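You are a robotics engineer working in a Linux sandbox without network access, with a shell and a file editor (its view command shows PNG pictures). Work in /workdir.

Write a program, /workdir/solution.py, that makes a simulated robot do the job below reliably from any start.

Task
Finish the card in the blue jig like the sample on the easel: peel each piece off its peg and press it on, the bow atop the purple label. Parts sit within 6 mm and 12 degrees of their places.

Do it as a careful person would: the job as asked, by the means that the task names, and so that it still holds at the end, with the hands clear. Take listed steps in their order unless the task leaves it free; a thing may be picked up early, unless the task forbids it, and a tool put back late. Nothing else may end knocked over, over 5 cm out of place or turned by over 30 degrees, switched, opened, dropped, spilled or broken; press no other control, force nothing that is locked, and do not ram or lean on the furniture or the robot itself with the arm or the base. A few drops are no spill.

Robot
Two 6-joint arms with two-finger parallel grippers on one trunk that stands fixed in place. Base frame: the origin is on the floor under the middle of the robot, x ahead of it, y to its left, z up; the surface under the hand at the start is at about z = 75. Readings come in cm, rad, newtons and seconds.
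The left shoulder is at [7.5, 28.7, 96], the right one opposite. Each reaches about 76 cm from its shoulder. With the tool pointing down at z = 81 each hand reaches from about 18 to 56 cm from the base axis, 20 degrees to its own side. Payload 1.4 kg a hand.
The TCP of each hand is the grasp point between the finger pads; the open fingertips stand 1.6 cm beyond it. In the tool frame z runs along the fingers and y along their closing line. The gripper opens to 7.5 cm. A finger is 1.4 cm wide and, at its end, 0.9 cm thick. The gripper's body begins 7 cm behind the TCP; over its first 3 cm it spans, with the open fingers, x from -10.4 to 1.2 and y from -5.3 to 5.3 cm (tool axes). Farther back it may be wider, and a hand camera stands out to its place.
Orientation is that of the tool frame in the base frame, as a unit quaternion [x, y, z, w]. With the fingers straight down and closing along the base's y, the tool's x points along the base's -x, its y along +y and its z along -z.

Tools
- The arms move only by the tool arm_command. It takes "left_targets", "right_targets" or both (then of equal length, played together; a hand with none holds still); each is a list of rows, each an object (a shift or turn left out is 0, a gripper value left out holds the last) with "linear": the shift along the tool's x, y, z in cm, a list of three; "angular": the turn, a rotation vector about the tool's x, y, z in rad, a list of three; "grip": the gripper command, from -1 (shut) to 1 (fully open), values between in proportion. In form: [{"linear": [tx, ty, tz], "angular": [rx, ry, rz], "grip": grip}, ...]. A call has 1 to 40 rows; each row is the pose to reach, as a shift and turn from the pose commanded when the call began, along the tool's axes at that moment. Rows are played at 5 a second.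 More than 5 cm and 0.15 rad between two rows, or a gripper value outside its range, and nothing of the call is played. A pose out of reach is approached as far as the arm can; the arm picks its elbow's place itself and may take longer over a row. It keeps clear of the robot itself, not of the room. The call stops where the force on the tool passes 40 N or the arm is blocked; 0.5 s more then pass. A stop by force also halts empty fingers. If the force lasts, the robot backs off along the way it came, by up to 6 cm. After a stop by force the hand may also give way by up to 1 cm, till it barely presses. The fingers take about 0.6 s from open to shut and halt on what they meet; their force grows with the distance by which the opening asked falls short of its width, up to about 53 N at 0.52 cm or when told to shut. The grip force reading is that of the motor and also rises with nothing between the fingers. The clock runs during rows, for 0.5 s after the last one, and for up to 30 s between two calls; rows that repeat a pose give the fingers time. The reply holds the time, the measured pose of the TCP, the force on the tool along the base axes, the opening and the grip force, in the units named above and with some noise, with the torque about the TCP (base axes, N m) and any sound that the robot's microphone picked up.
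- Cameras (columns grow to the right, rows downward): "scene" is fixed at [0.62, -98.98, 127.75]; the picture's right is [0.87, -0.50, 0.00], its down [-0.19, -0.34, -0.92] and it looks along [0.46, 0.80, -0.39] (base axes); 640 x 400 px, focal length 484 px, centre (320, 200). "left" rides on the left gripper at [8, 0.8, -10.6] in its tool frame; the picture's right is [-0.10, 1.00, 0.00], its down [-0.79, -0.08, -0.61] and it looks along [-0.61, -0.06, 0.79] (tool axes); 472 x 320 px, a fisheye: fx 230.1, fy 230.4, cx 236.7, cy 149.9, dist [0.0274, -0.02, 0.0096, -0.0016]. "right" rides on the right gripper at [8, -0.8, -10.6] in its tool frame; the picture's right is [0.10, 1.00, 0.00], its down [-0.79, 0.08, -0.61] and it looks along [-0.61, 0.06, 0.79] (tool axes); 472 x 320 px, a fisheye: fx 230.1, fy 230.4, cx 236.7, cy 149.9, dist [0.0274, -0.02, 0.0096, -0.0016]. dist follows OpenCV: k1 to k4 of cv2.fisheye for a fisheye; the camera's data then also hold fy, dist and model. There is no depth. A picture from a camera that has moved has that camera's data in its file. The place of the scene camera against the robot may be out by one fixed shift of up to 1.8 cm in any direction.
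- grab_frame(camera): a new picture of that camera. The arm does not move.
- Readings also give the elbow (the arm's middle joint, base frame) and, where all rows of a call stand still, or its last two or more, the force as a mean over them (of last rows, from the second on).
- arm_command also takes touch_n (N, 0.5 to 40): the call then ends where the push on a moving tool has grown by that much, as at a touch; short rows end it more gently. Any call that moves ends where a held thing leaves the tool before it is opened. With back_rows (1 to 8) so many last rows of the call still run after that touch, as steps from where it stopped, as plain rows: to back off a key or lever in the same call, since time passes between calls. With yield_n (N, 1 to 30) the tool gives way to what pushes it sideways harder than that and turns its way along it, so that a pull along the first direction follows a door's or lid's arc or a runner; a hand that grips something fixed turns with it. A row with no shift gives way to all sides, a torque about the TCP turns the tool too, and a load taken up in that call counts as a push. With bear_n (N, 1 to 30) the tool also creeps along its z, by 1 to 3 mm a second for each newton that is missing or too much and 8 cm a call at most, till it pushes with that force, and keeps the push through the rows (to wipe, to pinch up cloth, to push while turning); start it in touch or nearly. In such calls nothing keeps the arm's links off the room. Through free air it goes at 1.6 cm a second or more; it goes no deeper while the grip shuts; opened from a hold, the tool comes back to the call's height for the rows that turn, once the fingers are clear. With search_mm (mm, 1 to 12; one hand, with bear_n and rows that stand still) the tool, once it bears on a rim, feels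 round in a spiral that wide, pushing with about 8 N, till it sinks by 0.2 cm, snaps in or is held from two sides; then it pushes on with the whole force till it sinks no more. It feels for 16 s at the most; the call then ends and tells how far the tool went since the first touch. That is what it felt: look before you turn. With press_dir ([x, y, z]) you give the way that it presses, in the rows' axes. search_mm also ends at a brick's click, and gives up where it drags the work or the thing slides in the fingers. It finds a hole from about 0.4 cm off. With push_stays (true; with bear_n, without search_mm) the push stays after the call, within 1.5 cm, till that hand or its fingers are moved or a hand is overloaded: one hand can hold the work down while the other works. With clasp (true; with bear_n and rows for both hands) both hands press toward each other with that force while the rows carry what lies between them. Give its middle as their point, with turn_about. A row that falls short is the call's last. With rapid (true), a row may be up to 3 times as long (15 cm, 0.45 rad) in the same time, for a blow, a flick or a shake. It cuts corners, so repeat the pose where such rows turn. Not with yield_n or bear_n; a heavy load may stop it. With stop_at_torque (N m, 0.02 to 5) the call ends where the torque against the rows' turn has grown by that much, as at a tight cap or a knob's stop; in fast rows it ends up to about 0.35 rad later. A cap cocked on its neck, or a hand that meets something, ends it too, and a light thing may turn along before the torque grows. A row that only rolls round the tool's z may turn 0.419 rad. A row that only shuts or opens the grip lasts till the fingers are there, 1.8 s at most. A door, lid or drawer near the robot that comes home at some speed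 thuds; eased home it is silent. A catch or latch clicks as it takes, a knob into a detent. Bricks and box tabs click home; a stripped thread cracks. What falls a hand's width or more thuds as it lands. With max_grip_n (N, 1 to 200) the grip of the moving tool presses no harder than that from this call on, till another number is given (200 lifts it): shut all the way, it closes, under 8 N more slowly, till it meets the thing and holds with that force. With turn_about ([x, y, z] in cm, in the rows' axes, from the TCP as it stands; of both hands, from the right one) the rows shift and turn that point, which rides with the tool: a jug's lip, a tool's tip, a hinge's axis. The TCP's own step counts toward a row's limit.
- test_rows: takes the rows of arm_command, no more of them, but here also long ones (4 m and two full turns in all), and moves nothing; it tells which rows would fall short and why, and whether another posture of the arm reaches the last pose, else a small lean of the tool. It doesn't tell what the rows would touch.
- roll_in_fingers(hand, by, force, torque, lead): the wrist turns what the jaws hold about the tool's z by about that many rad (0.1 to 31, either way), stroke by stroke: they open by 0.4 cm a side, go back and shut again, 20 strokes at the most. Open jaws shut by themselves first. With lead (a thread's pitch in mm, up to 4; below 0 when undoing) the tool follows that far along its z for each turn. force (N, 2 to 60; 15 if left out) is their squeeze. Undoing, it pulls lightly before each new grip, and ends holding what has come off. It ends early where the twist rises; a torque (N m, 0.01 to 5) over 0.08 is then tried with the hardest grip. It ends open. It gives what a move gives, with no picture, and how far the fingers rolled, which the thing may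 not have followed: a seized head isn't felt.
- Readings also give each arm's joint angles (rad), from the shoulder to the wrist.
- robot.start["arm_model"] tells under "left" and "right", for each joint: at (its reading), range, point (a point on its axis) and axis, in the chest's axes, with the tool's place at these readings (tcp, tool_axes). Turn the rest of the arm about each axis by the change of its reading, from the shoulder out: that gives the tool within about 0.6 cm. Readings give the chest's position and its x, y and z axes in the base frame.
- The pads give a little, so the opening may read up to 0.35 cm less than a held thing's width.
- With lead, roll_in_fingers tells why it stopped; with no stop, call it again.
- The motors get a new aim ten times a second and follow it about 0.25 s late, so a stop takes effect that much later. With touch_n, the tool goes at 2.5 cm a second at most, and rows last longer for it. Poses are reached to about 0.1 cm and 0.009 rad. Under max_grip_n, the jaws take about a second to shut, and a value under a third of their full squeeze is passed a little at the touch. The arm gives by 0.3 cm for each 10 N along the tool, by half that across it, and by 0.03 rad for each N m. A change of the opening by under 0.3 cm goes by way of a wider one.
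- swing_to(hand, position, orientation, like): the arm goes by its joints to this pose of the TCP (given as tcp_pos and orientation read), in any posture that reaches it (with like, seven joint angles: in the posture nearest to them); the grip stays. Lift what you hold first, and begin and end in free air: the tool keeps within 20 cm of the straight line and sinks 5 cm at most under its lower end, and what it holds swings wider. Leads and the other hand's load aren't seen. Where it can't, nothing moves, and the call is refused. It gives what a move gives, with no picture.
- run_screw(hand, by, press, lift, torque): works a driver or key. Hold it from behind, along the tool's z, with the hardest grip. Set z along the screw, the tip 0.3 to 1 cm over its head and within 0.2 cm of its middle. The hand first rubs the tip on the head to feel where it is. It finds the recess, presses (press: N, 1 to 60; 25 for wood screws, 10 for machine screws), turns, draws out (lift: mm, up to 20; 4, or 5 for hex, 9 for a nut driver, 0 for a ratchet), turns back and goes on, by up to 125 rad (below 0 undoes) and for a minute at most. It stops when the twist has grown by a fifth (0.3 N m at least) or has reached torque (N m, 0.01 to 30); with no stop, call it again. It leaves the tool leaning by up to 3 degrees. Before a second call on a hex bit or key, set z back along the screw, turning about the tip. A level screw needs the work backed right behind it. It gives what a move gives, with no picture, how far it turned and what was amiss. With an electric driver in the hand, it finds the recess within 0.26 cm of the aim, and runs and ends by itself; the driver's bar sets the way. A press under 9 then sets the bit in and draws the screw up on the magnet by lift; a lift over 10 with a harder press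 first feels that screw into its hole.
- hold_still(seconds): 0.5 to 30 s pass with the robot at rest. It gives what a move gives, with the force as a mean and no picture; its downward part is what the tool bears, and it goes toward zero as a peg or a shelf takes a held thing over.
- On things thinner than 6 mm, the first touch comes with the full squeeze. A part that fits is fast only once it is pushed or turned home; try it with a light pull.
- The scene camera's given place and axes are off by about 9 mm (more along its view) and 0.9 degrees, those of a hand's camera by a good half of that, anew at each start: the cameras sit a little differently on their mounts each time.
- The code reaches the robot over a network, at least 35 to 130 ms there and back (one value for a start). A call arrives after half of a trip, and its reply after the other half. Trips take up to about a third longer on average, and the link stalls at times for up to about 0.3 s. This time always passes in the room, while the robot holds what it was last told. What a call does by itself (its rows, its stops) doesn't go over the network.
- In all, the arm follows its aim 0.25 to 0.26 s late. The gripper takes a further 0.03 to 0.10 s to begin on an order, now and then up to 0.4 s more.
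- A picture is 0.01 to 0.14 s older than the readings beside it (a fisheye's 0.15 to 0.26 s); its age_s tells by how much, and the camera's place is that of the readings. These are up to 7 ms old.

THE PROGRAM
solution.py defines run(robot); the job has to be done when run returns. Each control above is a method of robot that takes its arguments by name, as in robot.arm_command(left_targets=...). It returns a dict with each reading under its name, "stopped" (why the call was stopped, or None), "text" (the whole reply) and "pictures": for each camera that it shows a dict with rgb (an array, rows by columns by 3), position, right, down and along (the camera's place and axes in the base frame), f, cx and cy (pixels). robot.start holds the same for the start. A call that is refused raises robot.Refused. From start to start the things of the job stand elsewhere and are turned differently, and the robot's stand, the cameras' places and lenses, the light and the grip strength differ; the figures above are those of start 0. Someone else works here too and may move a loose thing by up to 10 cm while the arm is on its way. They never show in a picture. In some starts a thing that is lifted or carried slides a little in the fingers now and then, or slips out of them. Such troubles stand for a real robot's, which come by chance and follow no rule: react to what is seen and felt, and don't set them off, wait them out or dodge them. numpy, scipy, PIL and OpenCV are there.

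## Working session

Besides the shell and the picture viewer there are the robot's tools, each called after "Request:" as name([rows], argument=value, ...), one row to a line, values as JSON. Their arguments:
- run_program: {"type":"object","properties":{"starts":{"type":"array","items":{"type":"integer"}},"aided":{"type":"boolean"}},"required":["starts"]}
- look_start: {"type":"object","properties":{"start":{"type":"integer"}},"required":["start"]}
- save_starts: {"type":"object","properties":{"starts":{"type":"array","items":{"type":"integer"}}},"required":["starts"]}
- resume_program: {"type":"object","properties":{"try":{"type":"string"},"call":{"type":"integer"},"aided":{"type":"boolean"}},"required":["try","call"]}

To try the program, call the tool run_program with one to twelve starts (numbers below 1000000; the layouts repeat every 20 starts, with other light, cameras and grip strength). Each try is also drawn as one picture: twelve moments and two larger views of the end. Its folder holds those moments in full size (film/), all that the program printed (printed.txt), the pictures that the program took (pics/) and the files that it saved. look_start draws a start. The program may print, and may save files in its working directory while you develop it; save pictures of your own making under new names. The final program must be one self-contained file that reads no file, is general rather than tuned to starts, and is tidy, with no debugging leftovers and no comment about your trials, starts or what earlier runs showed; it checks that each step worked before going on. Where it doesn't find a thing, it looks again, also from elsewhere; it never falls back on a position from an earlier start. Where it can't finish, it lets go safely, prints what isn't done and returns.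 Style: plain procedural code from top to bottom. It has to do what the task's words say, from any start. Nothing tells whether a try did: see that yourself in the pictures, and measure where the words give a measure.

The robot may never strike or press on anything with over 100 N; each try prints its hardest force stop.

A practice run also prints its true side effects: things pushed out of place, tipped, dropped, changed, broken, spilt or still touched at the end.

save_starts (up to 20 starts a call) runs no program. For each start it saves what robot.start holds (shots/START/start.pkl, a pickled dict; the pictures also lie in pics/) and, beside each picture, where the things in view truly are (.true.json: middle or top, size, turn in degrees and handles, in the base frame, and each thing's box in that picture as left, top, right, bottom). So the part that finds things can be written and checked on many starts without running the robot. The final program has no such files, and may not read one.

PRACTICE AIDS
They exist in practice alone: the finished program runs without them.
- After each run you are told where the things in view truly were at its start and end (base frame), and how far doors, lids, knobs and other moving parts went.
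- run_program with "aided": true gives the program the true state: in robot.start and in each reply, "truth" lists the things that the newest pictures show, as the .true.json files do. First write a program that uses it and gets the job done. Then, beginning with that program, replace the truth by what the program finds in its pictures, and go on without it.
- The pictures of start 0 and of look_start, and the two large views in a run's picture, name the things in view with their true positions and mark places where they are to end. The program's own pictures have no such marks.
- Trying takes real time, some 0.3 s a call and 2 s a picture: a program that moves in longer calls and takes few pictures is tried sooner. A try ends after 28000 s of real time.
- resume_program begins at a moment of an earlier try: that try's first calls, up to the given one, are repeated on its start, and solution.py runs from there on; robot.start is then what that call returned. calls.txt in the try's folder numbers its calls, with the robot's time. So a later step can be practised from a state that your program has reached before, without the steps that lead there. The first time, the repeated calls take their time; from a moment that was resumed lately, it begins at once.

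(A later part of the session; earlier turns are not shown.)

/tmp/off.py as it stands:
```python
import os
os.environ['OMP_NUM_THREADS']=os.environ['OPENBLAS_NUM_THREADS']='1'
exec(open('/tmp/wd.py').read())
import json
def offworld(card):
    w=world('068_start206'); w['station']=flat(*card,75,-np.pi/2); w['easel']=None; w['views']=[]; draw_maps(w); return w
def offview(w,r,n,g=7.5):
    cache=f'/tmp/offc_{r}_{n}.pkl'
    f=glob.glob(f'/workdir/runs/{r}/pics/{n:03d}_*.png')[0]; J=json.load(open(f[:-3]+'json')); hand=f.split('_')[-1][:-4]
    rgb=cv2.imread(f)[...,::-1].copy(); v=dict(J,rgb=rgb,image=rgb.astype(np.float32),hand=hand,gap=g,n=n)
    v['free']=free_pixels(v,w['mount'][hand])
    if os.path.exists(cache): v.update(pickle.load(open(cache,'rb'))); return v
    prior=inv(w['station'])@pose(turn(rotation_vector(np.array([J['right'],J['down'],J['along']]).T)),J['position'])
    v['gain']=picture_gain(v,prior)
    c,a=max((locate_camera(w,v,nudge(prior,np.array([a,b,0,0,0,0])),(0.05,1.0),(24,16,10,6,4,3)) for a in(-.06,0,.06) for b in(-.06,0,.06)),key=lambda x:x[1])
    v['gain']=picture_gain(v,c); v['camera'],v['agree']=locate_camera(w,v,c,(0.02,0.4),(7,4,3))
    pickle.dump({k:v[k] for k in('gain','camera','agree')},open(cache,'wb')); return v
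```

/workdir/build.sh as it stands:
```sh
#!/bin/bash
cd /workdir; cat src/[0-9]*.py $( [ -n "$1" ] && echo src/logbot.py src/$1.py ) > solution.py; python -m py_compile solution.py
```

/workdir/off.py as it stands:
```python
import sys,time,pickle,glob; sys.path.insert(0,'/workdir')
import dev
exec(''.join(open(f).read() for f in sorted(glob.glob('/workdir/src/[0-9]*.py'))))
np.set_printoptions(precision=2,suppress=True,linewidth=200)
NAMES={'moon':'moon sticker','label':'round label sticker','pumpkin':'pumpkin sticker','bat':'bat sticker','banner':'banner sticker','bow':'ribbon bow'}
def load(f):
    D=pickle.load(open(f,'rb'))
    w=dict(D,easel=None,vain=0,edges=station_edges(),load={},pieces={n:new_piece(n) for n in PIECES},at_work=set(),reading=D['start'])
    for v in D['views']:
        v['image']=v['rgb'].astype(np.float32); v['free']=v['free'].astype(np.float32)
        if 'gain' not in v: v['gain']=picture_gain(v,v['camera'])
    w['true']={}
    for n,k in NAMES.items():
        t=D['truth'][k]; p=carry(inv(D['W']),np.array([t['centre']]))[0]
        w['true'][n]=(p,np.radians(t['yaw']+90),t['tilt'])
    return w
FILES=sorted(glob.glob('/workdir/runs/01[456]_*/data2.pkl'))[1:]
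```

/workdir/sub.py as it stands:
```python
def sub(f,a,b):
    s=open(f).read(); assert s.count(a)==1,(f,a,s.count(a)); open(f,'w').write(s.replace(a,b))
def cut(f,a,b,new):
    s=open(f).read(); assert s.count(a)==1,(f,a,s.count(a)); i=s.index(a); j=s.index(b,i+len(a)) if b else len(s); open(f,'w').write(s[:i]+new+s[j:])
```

View /tmp/v.png

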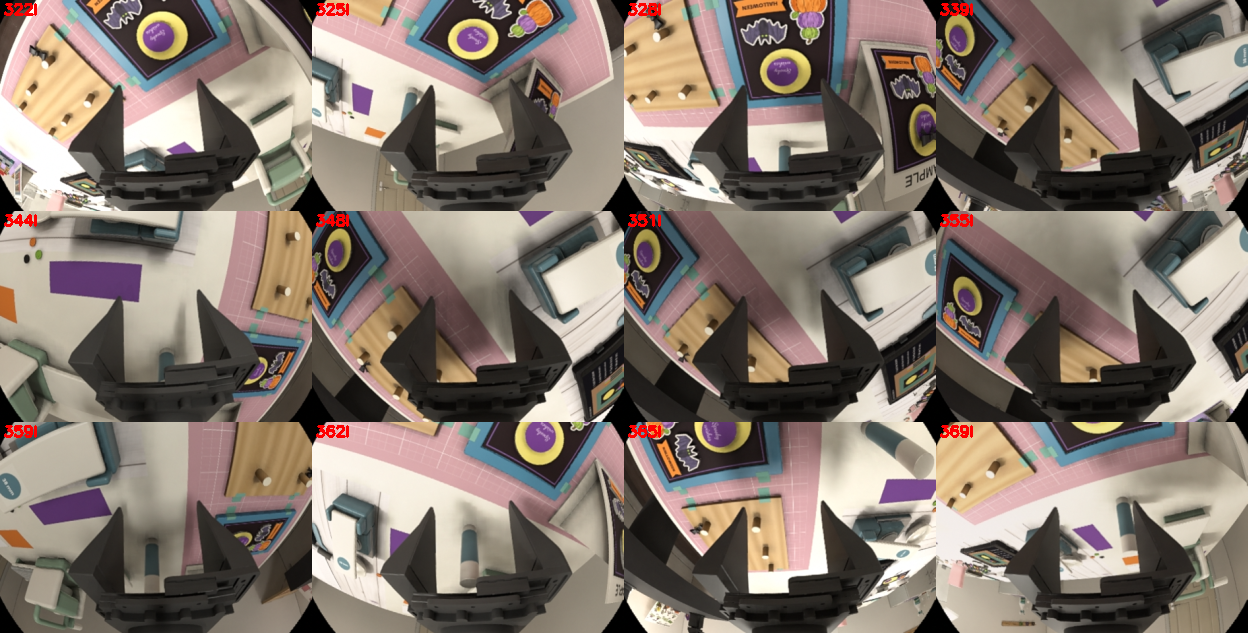

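```bash
cd /workdir; ls; cmp solution.py final_074.py && echo same; wc -l solution.py; cat /tmp/ko.py; cat src/00_head.py
```

```text
__pycache__
all.pkl
build.sh
dev.py
easelL.npy
final_063.py
final_069.py
final_074.py
fing.py
lay.py
loc.py
mont.py
off.py
pics
runs
shots
shots.pkl
solution.py
src
src_bak_052
src_bak_056
src_bak_061
src_bak_063
src_bak_069
src_bak_074
start0
sub.py
tex.pkl
tr.py
up.py
v
vb.py
same
1739 solution.py
import os
os.environ['OMP_NUM_THREADS']=os.environ['OPENBLAS_NUM_THREADS']='1'
exec(open('/workdir/lay.py').read())
import multiprocessing as mp
def job(s):
    global KEEP_OUT,BODY
    out=[]; K0,B0=list(KEEP_OUT),list(BODY)
    for new in (0,1):
        if new: KEEP_OUT=[((-1.0, 4.0, 16.0, 21.0), 10.5)]+K0[1:]; BODY=B0+[((-7.5,-2,-1.5,1.5),(8.6,))]
        w=layout(1000+s); row=[]
        for n,(p,y,t) in w['true'].items():
            if n in PIECES: w['pieces'][n]['pose']=flat(p[0],p[1],max(p[2],height_at(w['ground'],p)*(p[2]>2 or height_at(w['ground'],p)<2)+0.2)+(0.2 if n!='bow' else -0.12),y)
        for n,p in w['pieces'].items():
            redraw(w)
            g=choose_grasp(w,p,True) if p['pose'] is not None else {'cost':-1}
            row.append(99 if g is None else g['cost']); p.update(pose=p['goal'],pressed=True)
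        out.append(row)
    KEEP_OUT,BODY=K0,B0
    return np.array(out)
if __name__=='__main__':
    for s,o in enumerate(mp.Pool(2).map(job,range(20),1)):
        if np.abs(o[1]-o[0]).max()>0.05: print(s,o[0].round(1),o[1].round(1))
    print('done')
"""Finish the card in the blue jig: take each piece, lay it in its place and press it on.

The hand cameras find the station, the pieces and, from the station's edges, where the fingertips
really are. Each piece is measured, carried to its place, measured again and only then pressed on.

Lengths are in cm. The card's frame has its origin on the table under the middle of the card,
x to the card's right, y to its top and z up. All that is known of the world is kept in the dict w.
"""
from itertools import product

import cv2
import numpy as np
from numpy.linalg import inv
from scipy.ndimage import map_coordinates, maximum_filter1d
from scipy.optimize import least_squares
from scipy.spatial.transform import Rotation
from scipy.special import ndtr

UP = np.array([0.0, 0.0, 1.0])
HANDS = {"left": 1, "right": -1}
# The table's height, and how far the fingertips hang below the place that the motors read.
TABLE_Z, SAG = 75.0, 0.4

# The gripper, in the tool's axes from the fingertips; a finger's y counts outward from its pad.
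TIP = 1.6
FULL_GAP = 7.5
JOINT_SPARE = np.array([0.1, 0.1, 0.0, 0.45, 0.03, 0.1, 0.06])
FINGER_OUTLINE = [(-3.59, 0, -4.5), (-2.09, 0, -2.1), (-0.4, 0, -0.05), (0.6, 0, 0), (0.6, 0.3, 0),
                  (0.88, 0.61, -3.06), (0.92, 1.96, -6.4)]
FINGER_PARTS = [FINGER_OUTLINE[1:6] + [(0.88, 0, -3.06)],
                FINGER_OUTLINE[:2] + FINGER_OUTLINE[5:] + [(-6.5, 0, -8), (0.9, 0, -8), (0.9, 2.3, -7.5)]]
# The steps that enclose a finger: height above the tip, back, front, thickness, and points along and across.
FINGER_LEVELS = [(-0.04, -0.72, 0.72, 0.9, 3, 3), (1.12, -3.15, 0.9, 1.0, 6, 2), (2.9, -5.1, 1.0, 1.4, 8, 2),
                 (4.7, -7.2, 1.0, 2.0, 6, 2), (6.4, -9.0, 1.0, 2.4, 6, 2)]
# Boxes round the other parts: bounds, and heights above the tips. The wrist's motor counts from the axis of its roll.
BODY = [((-10.4, 1.2, -5.3, 5.3), (8.6, 11.6)), ((-9, 1.2, -4, 4), (15, 20)), ((1.2, 9.7, -2.2, 2.2), (10.6, 15))]
WRIST_MOTOR, ROLL_AXIS = [((-8.6, -3, -3.4, 3.4), (14.8, 21))], (-4.4, 0, 0)
BODY_EDGE = (1.2, 0, -8.2)
CAMERA_AXES = {hand: [(-0.0975 * side, 0.9952, 0), (-0.787, -0.077 * side, -0.612), (-0.609, -0.0596 * side, 0.791)]
               for hand, side in HANDS.items()}

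COLOURS = {name: np.array(rgb, float) for name, rgb in {
    "card": (46, 36, 38), "jig": (92, 138, 165), "mat": (190, 151, 158), "wood": (207, 172, 127),
    "white": (240, 236, 228), "tape": (110, 170, 155), "brown": (115, 88, 58), "grey": (135, 133, 128),
    "yellow": (262, 255, 145), "purple": (117, 67, 148), "orange": (250, 148, 63), "lilac": (175, 123, 200),
    "green": (165, 195, 95), "navy": (90, 82, 112), "black": (52, 50, 50), "shade": (105, 78, 83)}.items()}

# The station's plates: colour, colour around it, bounds (x0, x1, y0, y1), height of top and of foot.
PLATES = [("card", "jig", (-5.44, 5.44, -7.05, 7.05), 0.8, 0.8),
          ("jig", "mat", (-6.86, 6.86, -8.46, 8.46), 0.8, 0.0),
          ("wood", "mat", (10.6, 32.43, -7.92, 7.92), 0.6, 0.0),
          ("mat", "white", (-27.6, 34.98, -11.48, 12.97), 0.0, 0.0)]

PEGS = [(14.3, 3.98), (22.3, 3.98), (29.5, 3.98), (14.3, -4.5), (22.1, -4.5), (29.0, -4.5)]
PEG_RADIUS, PEG_TOP = 0.6, 2.55
# Room left for the tools behind the mat (bounds, height), and for the easel until its place is known.
KEEP_OUT = [((0.1, 2.9, 17.1, 19.9), 9.5), ((16, 23, 19.7, 25), 6.5), ((16, 23, 25, 34), 8.5),
            ((34.5, 63, 20.5, 40), 2.0), ((-40, -4, 24, 50), 18.0)]
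EASEL_ROOM = ((-30, -7, -11, 22), 15.3)
# The easel about the middle of its foot: half width, half depth, height, and the slope and middle of the sample.
EASEL_X, EASEL_Y, EASEL_TOP, SAMPLE_SLOPE, SAMPLE_MIDDLE = 6.8, 6.1, 15.0, 0.956, (0, -1.32, 6.28)
TABLE_EDGE = -12.0
# The slab that carries the arms (base frame), and the distance from it that the arms keep with these parts of the hand.
SLAB_FRONT, SLAB_BOTTOM, SLAB_TOP, SLAB_SPARE = 15.0, 79.8, 85.0, 1.6
SHELL = [((-9.4, 0.7, -6.1, 6.1), (5.0, 6.2, 7.4, 8.7)), ((-7.4, 0.9, -3.1, 3.1), (10, 12, 14, 16, 19, 22)),
         ((7.7, 9.4, -1.6, 1.6), (12.6, 14, 15.5))]
# The height maps of the table.
CELL, MAP_ORIGIN, MAP_SHAPE = 0.1, np.array([-45.0, -60.0]), (1100, 1200)

# Where the left hand stops to look for the station (x, y, yaw; base frame); the right one mirrors it.
FIRST_LOOKS = [[(37, 12, -0.5), (35, 26, -0.6)], [(42, 10, -1.0), (33, 30, 0.3)], [(30, 14, 0.0), (42, 32, -1.2)]]
# The points that are looked at in turn when a piece is missing.
SURVEY = [(20, 9), (33, -6), (4, -4), (33, 9), (20, -6), (8, 8), (42, 0), (25, 18), (10, 17), (-4, 10), (42, 14)]
LEANS = np.radians([-30, -20, -10, 0, 10, 20, 30])
GRIP_N, PRESS_N = 7.5, 13
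# How far a fit may turn (rad) and shift a piece: freely, or only along the surface that it lies on.
LOOSE, LEVEL = (0.3, 0.3, 0.3, 1.0, 1.0, 1.0), (1e-4, 1e-4, 0.3, 0.6, 0.6, 1e-3)
# The long piece that serves to rake others out from under the slab, the dip of its far end and the length of a stroke.
RAKE, RAKE_DIP, RAKE_STROKE = "banner", 0.18, 3.8
# The stroke that turns a piece over on a peg: way past the peg, height, and share of the hand's lean; and those leans.
PEG_STROKE = np.array([(-4.0, 3.05, 1), (-0.6, 3.05, 1), (0.4, 3.05, 1), (3.6, 3.05, 1), (4.2, 1.9, 0.85)])
PEG_LEANS = np.radians([-45, -35, 35, 45, 52])
# The bow's place along its y from the middle of a peg, at which it tips off.
BRINK = 0.53
# Tries for each piece, and the cost above which a grasp waits until the pieces round it are out of the way.
TRIES, AWKWARD = 20, 16
```

```bash
cd /workdir; sed -i "s|w=layout(1000+s); row=\[\]|w=layout(1000+s); row=[]; w['mount']=pickle.load(open('/workdir/runs/068_start206/views.pkl','rb'))['mount']|; 1s|import os|import os,pickle|" /tmp/ko.py; time python /tmp/ko.py; grep -n "KEEP_OUT\|BODY\b" solution.py
```

```text
36:BODY = [((-10.4, 1.2, -5.3, 5.3), (8.6, 11.6)), ((-9, 1.2, -4, 4), (15, 20)), ((1.2, 9.7, -2.2, 2.2), (10.6, 15))]
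57:KEEP_OUT = [((0.1, 2.9, 17.1, 19.9), 9.5), ((16, 23, 19.7, 25), 6.5), ((16, 23, 25, 34), 8.5),
603:    for bounds, top in KEEP_OUT + [EASEL_ROOM] * (w["easel"] is None):
634:                                   for rim in [along_rim(box(*bounds), 1.6)]]) for parts in (BODY, WRIST_MOTOR))multiprocessing.pool.RemoteTraceback: 
"""
Traceback (most recent call last):
  File "/tmp/ko.py", line 15, in job
    g=choose_grasp(w,p,True) if p['pose'] is not None else {'cost':-1}
      ~~~~~~~~~~~~^^^^^^^^^^
  File "<string>", line 1314, in choose_grasp
  File "<string>", line 698, in blindness
KeyError: 'edges'
"""

The above exception was the direct cause of the following exception:

Traceback (most recent call last):
  File "/tmp/ko.py", line 21, in <module>
    for s,o in enumerate(mp.Pool(2).map(job,range(20),1)):
                         ~~~~~~~~~~~~~~^^^^^^^^^^^^^^^^^
KeyError: 'edges'

real	0m5.856s
user	0m9.303s
sys	0m1.206s
```

```bash
cd /workdir; cat lay.py; grep -n '"edges"' solution.py; sed -n 590,720p solution.py
```

```text
exec(open('/workdir/off.py').read())
import json
MODEL=pickle.load(open('/workdir/runs/020_start0/easel.pkl','rb'))['start']['arm_model']
def layout(s):
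    st=pickle.load(open(f'/workdir/shots/{s}/start.pkl','rb'))
    st.update(arm_model=MODEL); T={}
    for f in glob.glob(f'/workdir/shots/{s}/pics/*.true.json'):
        for t in json.load(open(f))['things']: T[t['name']]=t
    c=T['bare black card']['centre']; W=flat(c[0],c[1],75,-np.pi/2)
    w=dict(start=st,reading=st,station=raised(W,-SAG),fit={h:blank_fit() for h in HANDS},load={},pieces={n:new_piece(n) for n in PIECES},at_work=set(),truth=T,W=W)
    def P(k): 
        t=T[k]; p=carry(inv(W),np.array([t['centre']]))[0]; return p,np.radians(t['yaw']+90),np.radians(t['tilt'])
    p,y,_=P('sample easel'); w['easel']=flat(p[0]-0.1,p[1],0,y)
    w['true']={n:P(k) for n,k in NAMES.items() if k in T}
    draw_maps(w); return w
485:    tints, edges = tint(cv2.GaussianBlur(view["image"], (0, 0), 0.7)), w["edges"]
534:    edges = w["edges"][:, :3]
698:    X = carry(inv(poses @ w["mount"][hand]), w["edges"][::4, :3])
1056:            "edges": station_edges(), "fit": {hand: blank_fit() for hand in HANDS}, "easel": None, "load": {},
1436:    rim = w["edges"][(w["edges"][:, 6:9] == COLOURS["card"]).all(1)]

def peg_distance(point):
    return np.linalg.norm(PEGS - point[:2], axis=1).min()


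def draw_maps(w):
    """Heights of what a piece can lie on (ground), and of all that the hand must keep off (fixed)."""
    w["ground"] = np.zeros(MAP_SHAPE, np.float32)
    for _, _, bounds, top, _ in PLATES:
        paint(w["ground"], box(*bounds), top)
    for x, y in PEGS:
        paint(w["ground"], oval(x, y, PEG_RADIUS, PEG_RADIUS), PEG_TOP)
    w["fixed"] = w["ground"].copy()
    for bounds, top in KEEP_OUT + [EASEL_ROOM] * (w["easel"] is None):
        paint(w["fixed"], box(*bounds), top)
    for y in np.arange(-EASEL_Y, EASEL_Y, 0.4) if w["easel"] is not None else []:
        face = SAMPLE_MIDDLE[2] + (y - SAMPLE_MIDDLE[1]) * np.tan(SAMPLE_SLOPE)
        outline = np.c_[box(-EASEL_X, EASEL_X, y, EASEL_Y), np.zeros(4)]
        paint(w["fixed"], carry(w["easel"], outline), min(face + 2.5, EASEL_TOP))
    redraw(w)


def widened(heights, margin):
    size = 2 * round(margin / CELL) + 1
    return cv2.dilate(heights, cv2.getStructuringElement(cv2.MORPH_ELLIPSE, (size, size)))


def obstacles(w, but=None, loose=True):
    """Heights of the station and of the pieces, but for one; without loose, only of those that are pressed on."""
    heights = w["fixed"].copy()
    for piece in w["pieces"].values():
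        if piece is not but and piece["pose"] is not None and (loose or piece["pressed"]):
            outline = carry(piece["pose"], piece["outline"])
            paint(heights, outline, outline[:, 2].max() + piece["thick"] - piece["face"])
    return heights


def redraw(w):
    w["wide"] = widened(obstacles(w), 0.8)


def body_points(hand, q):
    """Points round the gripper's body, its camera and the wrist's motor, which does not roll with the hand."""
    body, motor = (np.concatenate([np.c_[rim, np.full(len(rim), -up)] for bounds, levels in parts for up in levels
                                   for rim in [along_rim(box(*bounds), 1.6)]]) for parts in (BODY, WRIST_MOTOR))
    motor = motor @ spin(-HANDS[hand] * q[..., 6]) + ROLL_AXIS
    return np.concatenate([np.broadcast_to(body, q.shape[:-1] + body.shape), motor], -2)


def finger_points(opening):
    """Points of both fingers' skins, the tips' first, for one opening or an array of openings."""
    levels = [lattice(np.linspace(back, front, count), np.linspace(0, thick, rows), -up).reshape(-1, 3)
              for up, back, front, thick, count, rows in FINGER_LEVELS]
    points = np.concatenate(levels)[:, None] + np.multiply.outer(opening, [0, 0.5, 0])[..., None, None, :]
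    return (points * [[1, 1, 1], [1, -1, 1]]).reshape(np.shape(opening) + (-1, 3))


def clearance(heights, poses, points):
    """How far each point of the hand is above the height map, at each pose."""
    placed = carry(poses, points)
    return placed[..., 2] - height_at(heights, placed)


def headroom(w, poses, hand):
    """The least height of the hand, and of what it holds, above anything within a margin."""
    body = body_points(hand, joints_for(w, hand, poses)[0])
    parts = [body, finger_points(gap(w, hand)), *filter(len, [w["load"].get(hand, [])])]
    return np.min([clearance(w["wide"], poses, points).min(-1) for points in parts], 0)


def slab_push(w, hand, q, spare=0.0):
    """How far ahead the hand must go from these joint angles to keep off the slab (below 0: it is clear)."""
    shell = [np.c_[box(*bounds), np.full(4, -up)] for bounds, levels in SHELL for up in levels]
    points = carry(read_tips(w, hand, q)[0], np.concatenate([finger_points(5.0), *shell]))
    apart = np.maximum(points[..., 2] - SLAB_TOP, SLAB_BOTTOM - points[..., 2]).clip(0)
    reach = (SLAB_SPARE + spare) ** 2 - apart ** 2
    return np.where(reach > 0, SLAB_FRONT + np.sqrt(np.abs(reach)) - points[..., 0], -9).max(-1)


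def off_slab(w, hand, path, spare=0.0):
    """The poses, moved ahead as far as the slab asks."""
    push = maximum_filter1d(slab_push(w, hand, joints_for(w, hand, path)[0], spare).clip(0), 3)
    return pose(np.eye(3), push[:, None] * w["station"][0, :3]) @ path


def above(w, hand, goal, height):
    return off_slab(w, hand, raised(goal, height)[None])[0]


def effort(w, hand, poses):
    """How awkward the poses are for an arm; inf where it cannot take them."""
    q, room = joints_for(w, hand, poses)
    push, across = slab_push(w, hand, q), -HANDS[hand] * (w["station"] @ poses)[..., 1, 3]
    cost = 10 * np.maximum(0, 0.2 - room) + 1.5 * np.maximum(0, push + 1) + 0.2 * np.maximum(0, across - 8)
    cost += 3 * np.maximum(0, 1.0 - q[..., 3]) + 15 * np.maximum(0, 0.7 - q[..., 3]) + 0.15 * np.abs(q[..., 6])
    cramped = clearance(w["wide"], poses, body_points(hand, q)).min(-1) < 0.4
    return np.where((room < 0) | (push > 0) | cramped, np.inf, cost)


def in_sight(w, eyes, points, spare=0.15):
    """Whether the robot's slab leaves the lines from eyes to points free."""
    eyes, points = (p @ w["station"][:3, :3].T + w["station"][:3, 3] for p in (eyes, points))
    shares = np.clip([(eyes[..., 2] - z) / (eyes[..., 2] - points[..., 2]) for z in (SLAB_BOTTOM, SLAB_TOP)], 0, 1)
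    return (eyes[..., 0] + shares * (points[..., 0] - eyes[..., 0])).min(0) > SLAB_FRONT + SLAB_SPARE + spare


def blindness(w, hand, poses):
    """A cost for poses from which the camera sees too little of the station to tell where it is."""
    X = carry(inv(poses @ w["mount"][hand]), w["edges"][::4, :3])
    shown = (np.abs(X[..., 0]) < 1.2 * X[..., 2]) & (np.abs(X[..., 1] + 0.1 * X[..., 2]) < 0.6 * X[..., 2])
    return 3 * np.maximum(0, 1 - shown.sum(-1) / 30)


# ---------------------------------------------------------------- the pieces
# A piece's frame lies in the middle of its upper side, with x to its right and y to its top.

def mirrored(half):
    return np.array(half + [(-x, y) for x, y in half[::-1]], float)


BAT = mirrored([(0.15, 0.78), (0.42, 1.25), (0.45, 0.41), (0.76, 0.5), (1.28, 1.22), (1.93, 0.74), (2.21, -0.39),
                (1.79, -0.2), (1.42, -0.78), (1.01, -0.5), (0.64, -1.05), (0.41, -0.92), (0.2, -1.22)])
BOW = mirrored([(0.3, 0.58), (1.5, 0.95), (1.65, 0.95), (1.65, -0.07), (0.7, -0.05), (1.52, -0.52), (1.17, -0.6),
                (1.1, -0.96), (0.35, -0.1)])
BOW_LOOPS = np.c_[mirrored([(0.3, 0.58), (1.5, 0.95), (1.7, 0.95), (1.7, -0.1)]), np.zeros(8)]
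BANNER = mirrored([(2.45, 0.79), (2.15, 0), (2.45, -0.79)])
CARD = np.c_[box(*PLATES[0][2]), np.full(4, PLATES[0][3])]

# In the order of work: coloured parts, white border, thickness, height of the face, and place (x, y, on what).
PIECES = {
    "bat": ({"navy": BAT}, 0.17, 0.4, 0.4, (2.04, -1.89, [])),
```

```bash
cd /workdir; sed -i "s|\['mount'\]\$|['mount']; w['edges']=station_edges()|" /tmp/ko.py; grep -n edges /tmp/ko.py; time python /tmp/ko.py
```

```text
10:        w=layout(1000+s); row=[]; w['mount']=pickle.load(open('/workdir/runs/068_start206/views.pkl','rb'))['mount']; w['edges']=station_edges()
10 [3.6 2.7 4.4 0.5 2.2 1.8] [3.6 2.7 4.4 0.5 2.7 1.8]
13 [2.4 4.7 4.7 1.1 6.9 6. ] [5.9 4.7 4.7 1.1 6.9 6. ]
14 [0.8 0.6 5.7 0.7 0.6 1.9] [0.8 0.6 5.7 1.4 0.6 1.9]
17 [ 1.7  1.   6.1  1.4  8.2 99. ] [ 1.7  1.   6.1  1.4  8.4 99. ]
done
real	5m52.261s
user	10m29.053s
sys	0m17.083s
```

```bash
cd /workdir; cat > /tmp/p.py <<'EOF'
from sub import sub
sub('src/00_head.py','''KEEP_OUT = [((0.1, 2.9, 17.1, 19.9), 9.5), ''','''KEEP_OUT = [((-1, 4, 16, 21), 10.5), ''')
sub('src/00_head.py','''BODY = [((-10.4, 1.2, -5.3, 5.3), (8.6, 11.6)), ((-9, 1.2, -4, 4), (15, 20)), ((1.2, 9.7, -2.2, 2.2), (10.6, 15))]
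''','''BODY = [((-10.4, 1.2, -5.3, 5.3), (8.6, 11.6)), ((-7.5, -2, -1.5, 1.5), (8.6,)), ((-9, 1.2, -4, 4), (15, 20)),
        ((1.2, 9.7, -2.2, 2.2), (10.6, 15))]
''')
EOF
PYTHONPATH=. python /tmp/p.py; ./build.sh; diff solution.py final_074.py; awk 'length>120' solution.py; python -c "import solution"
```

```text
36,37c36
< BODY = [((-10.4, 1.2, -5.3, 5.3), (8.6, 11.6)), ((-7.5, -2, -1.5, 1.5), (8.6,)), ((-9, 1.2, -4, 4), (15, 20)),
<         ((1.2, 9.7, -2.2, 2.2), (10.6, 15))]
---
> BODY = [((-10.4, 1.2, -5.3, 5.3), (8.6, 11.6)), ((-9, 1.2, -4, 4), (15, 20)), ((1.2, 9.7, -2.2, 2.2), (10.6, 15))]
58c57
< KEEP_OUT = [((-1, 4, 16, 21), 10.5), ((16, 23, 19.7, 25), 6.5), ((16, 23, 25, 34), 8.5),
---
> KEEP_OUT = [((0.1, 2.9, 17.1, 19.9), 9.5), ((16, 23, 19.7, 25), 6.5), ((16, 23, 25, 34), 8.5),
```

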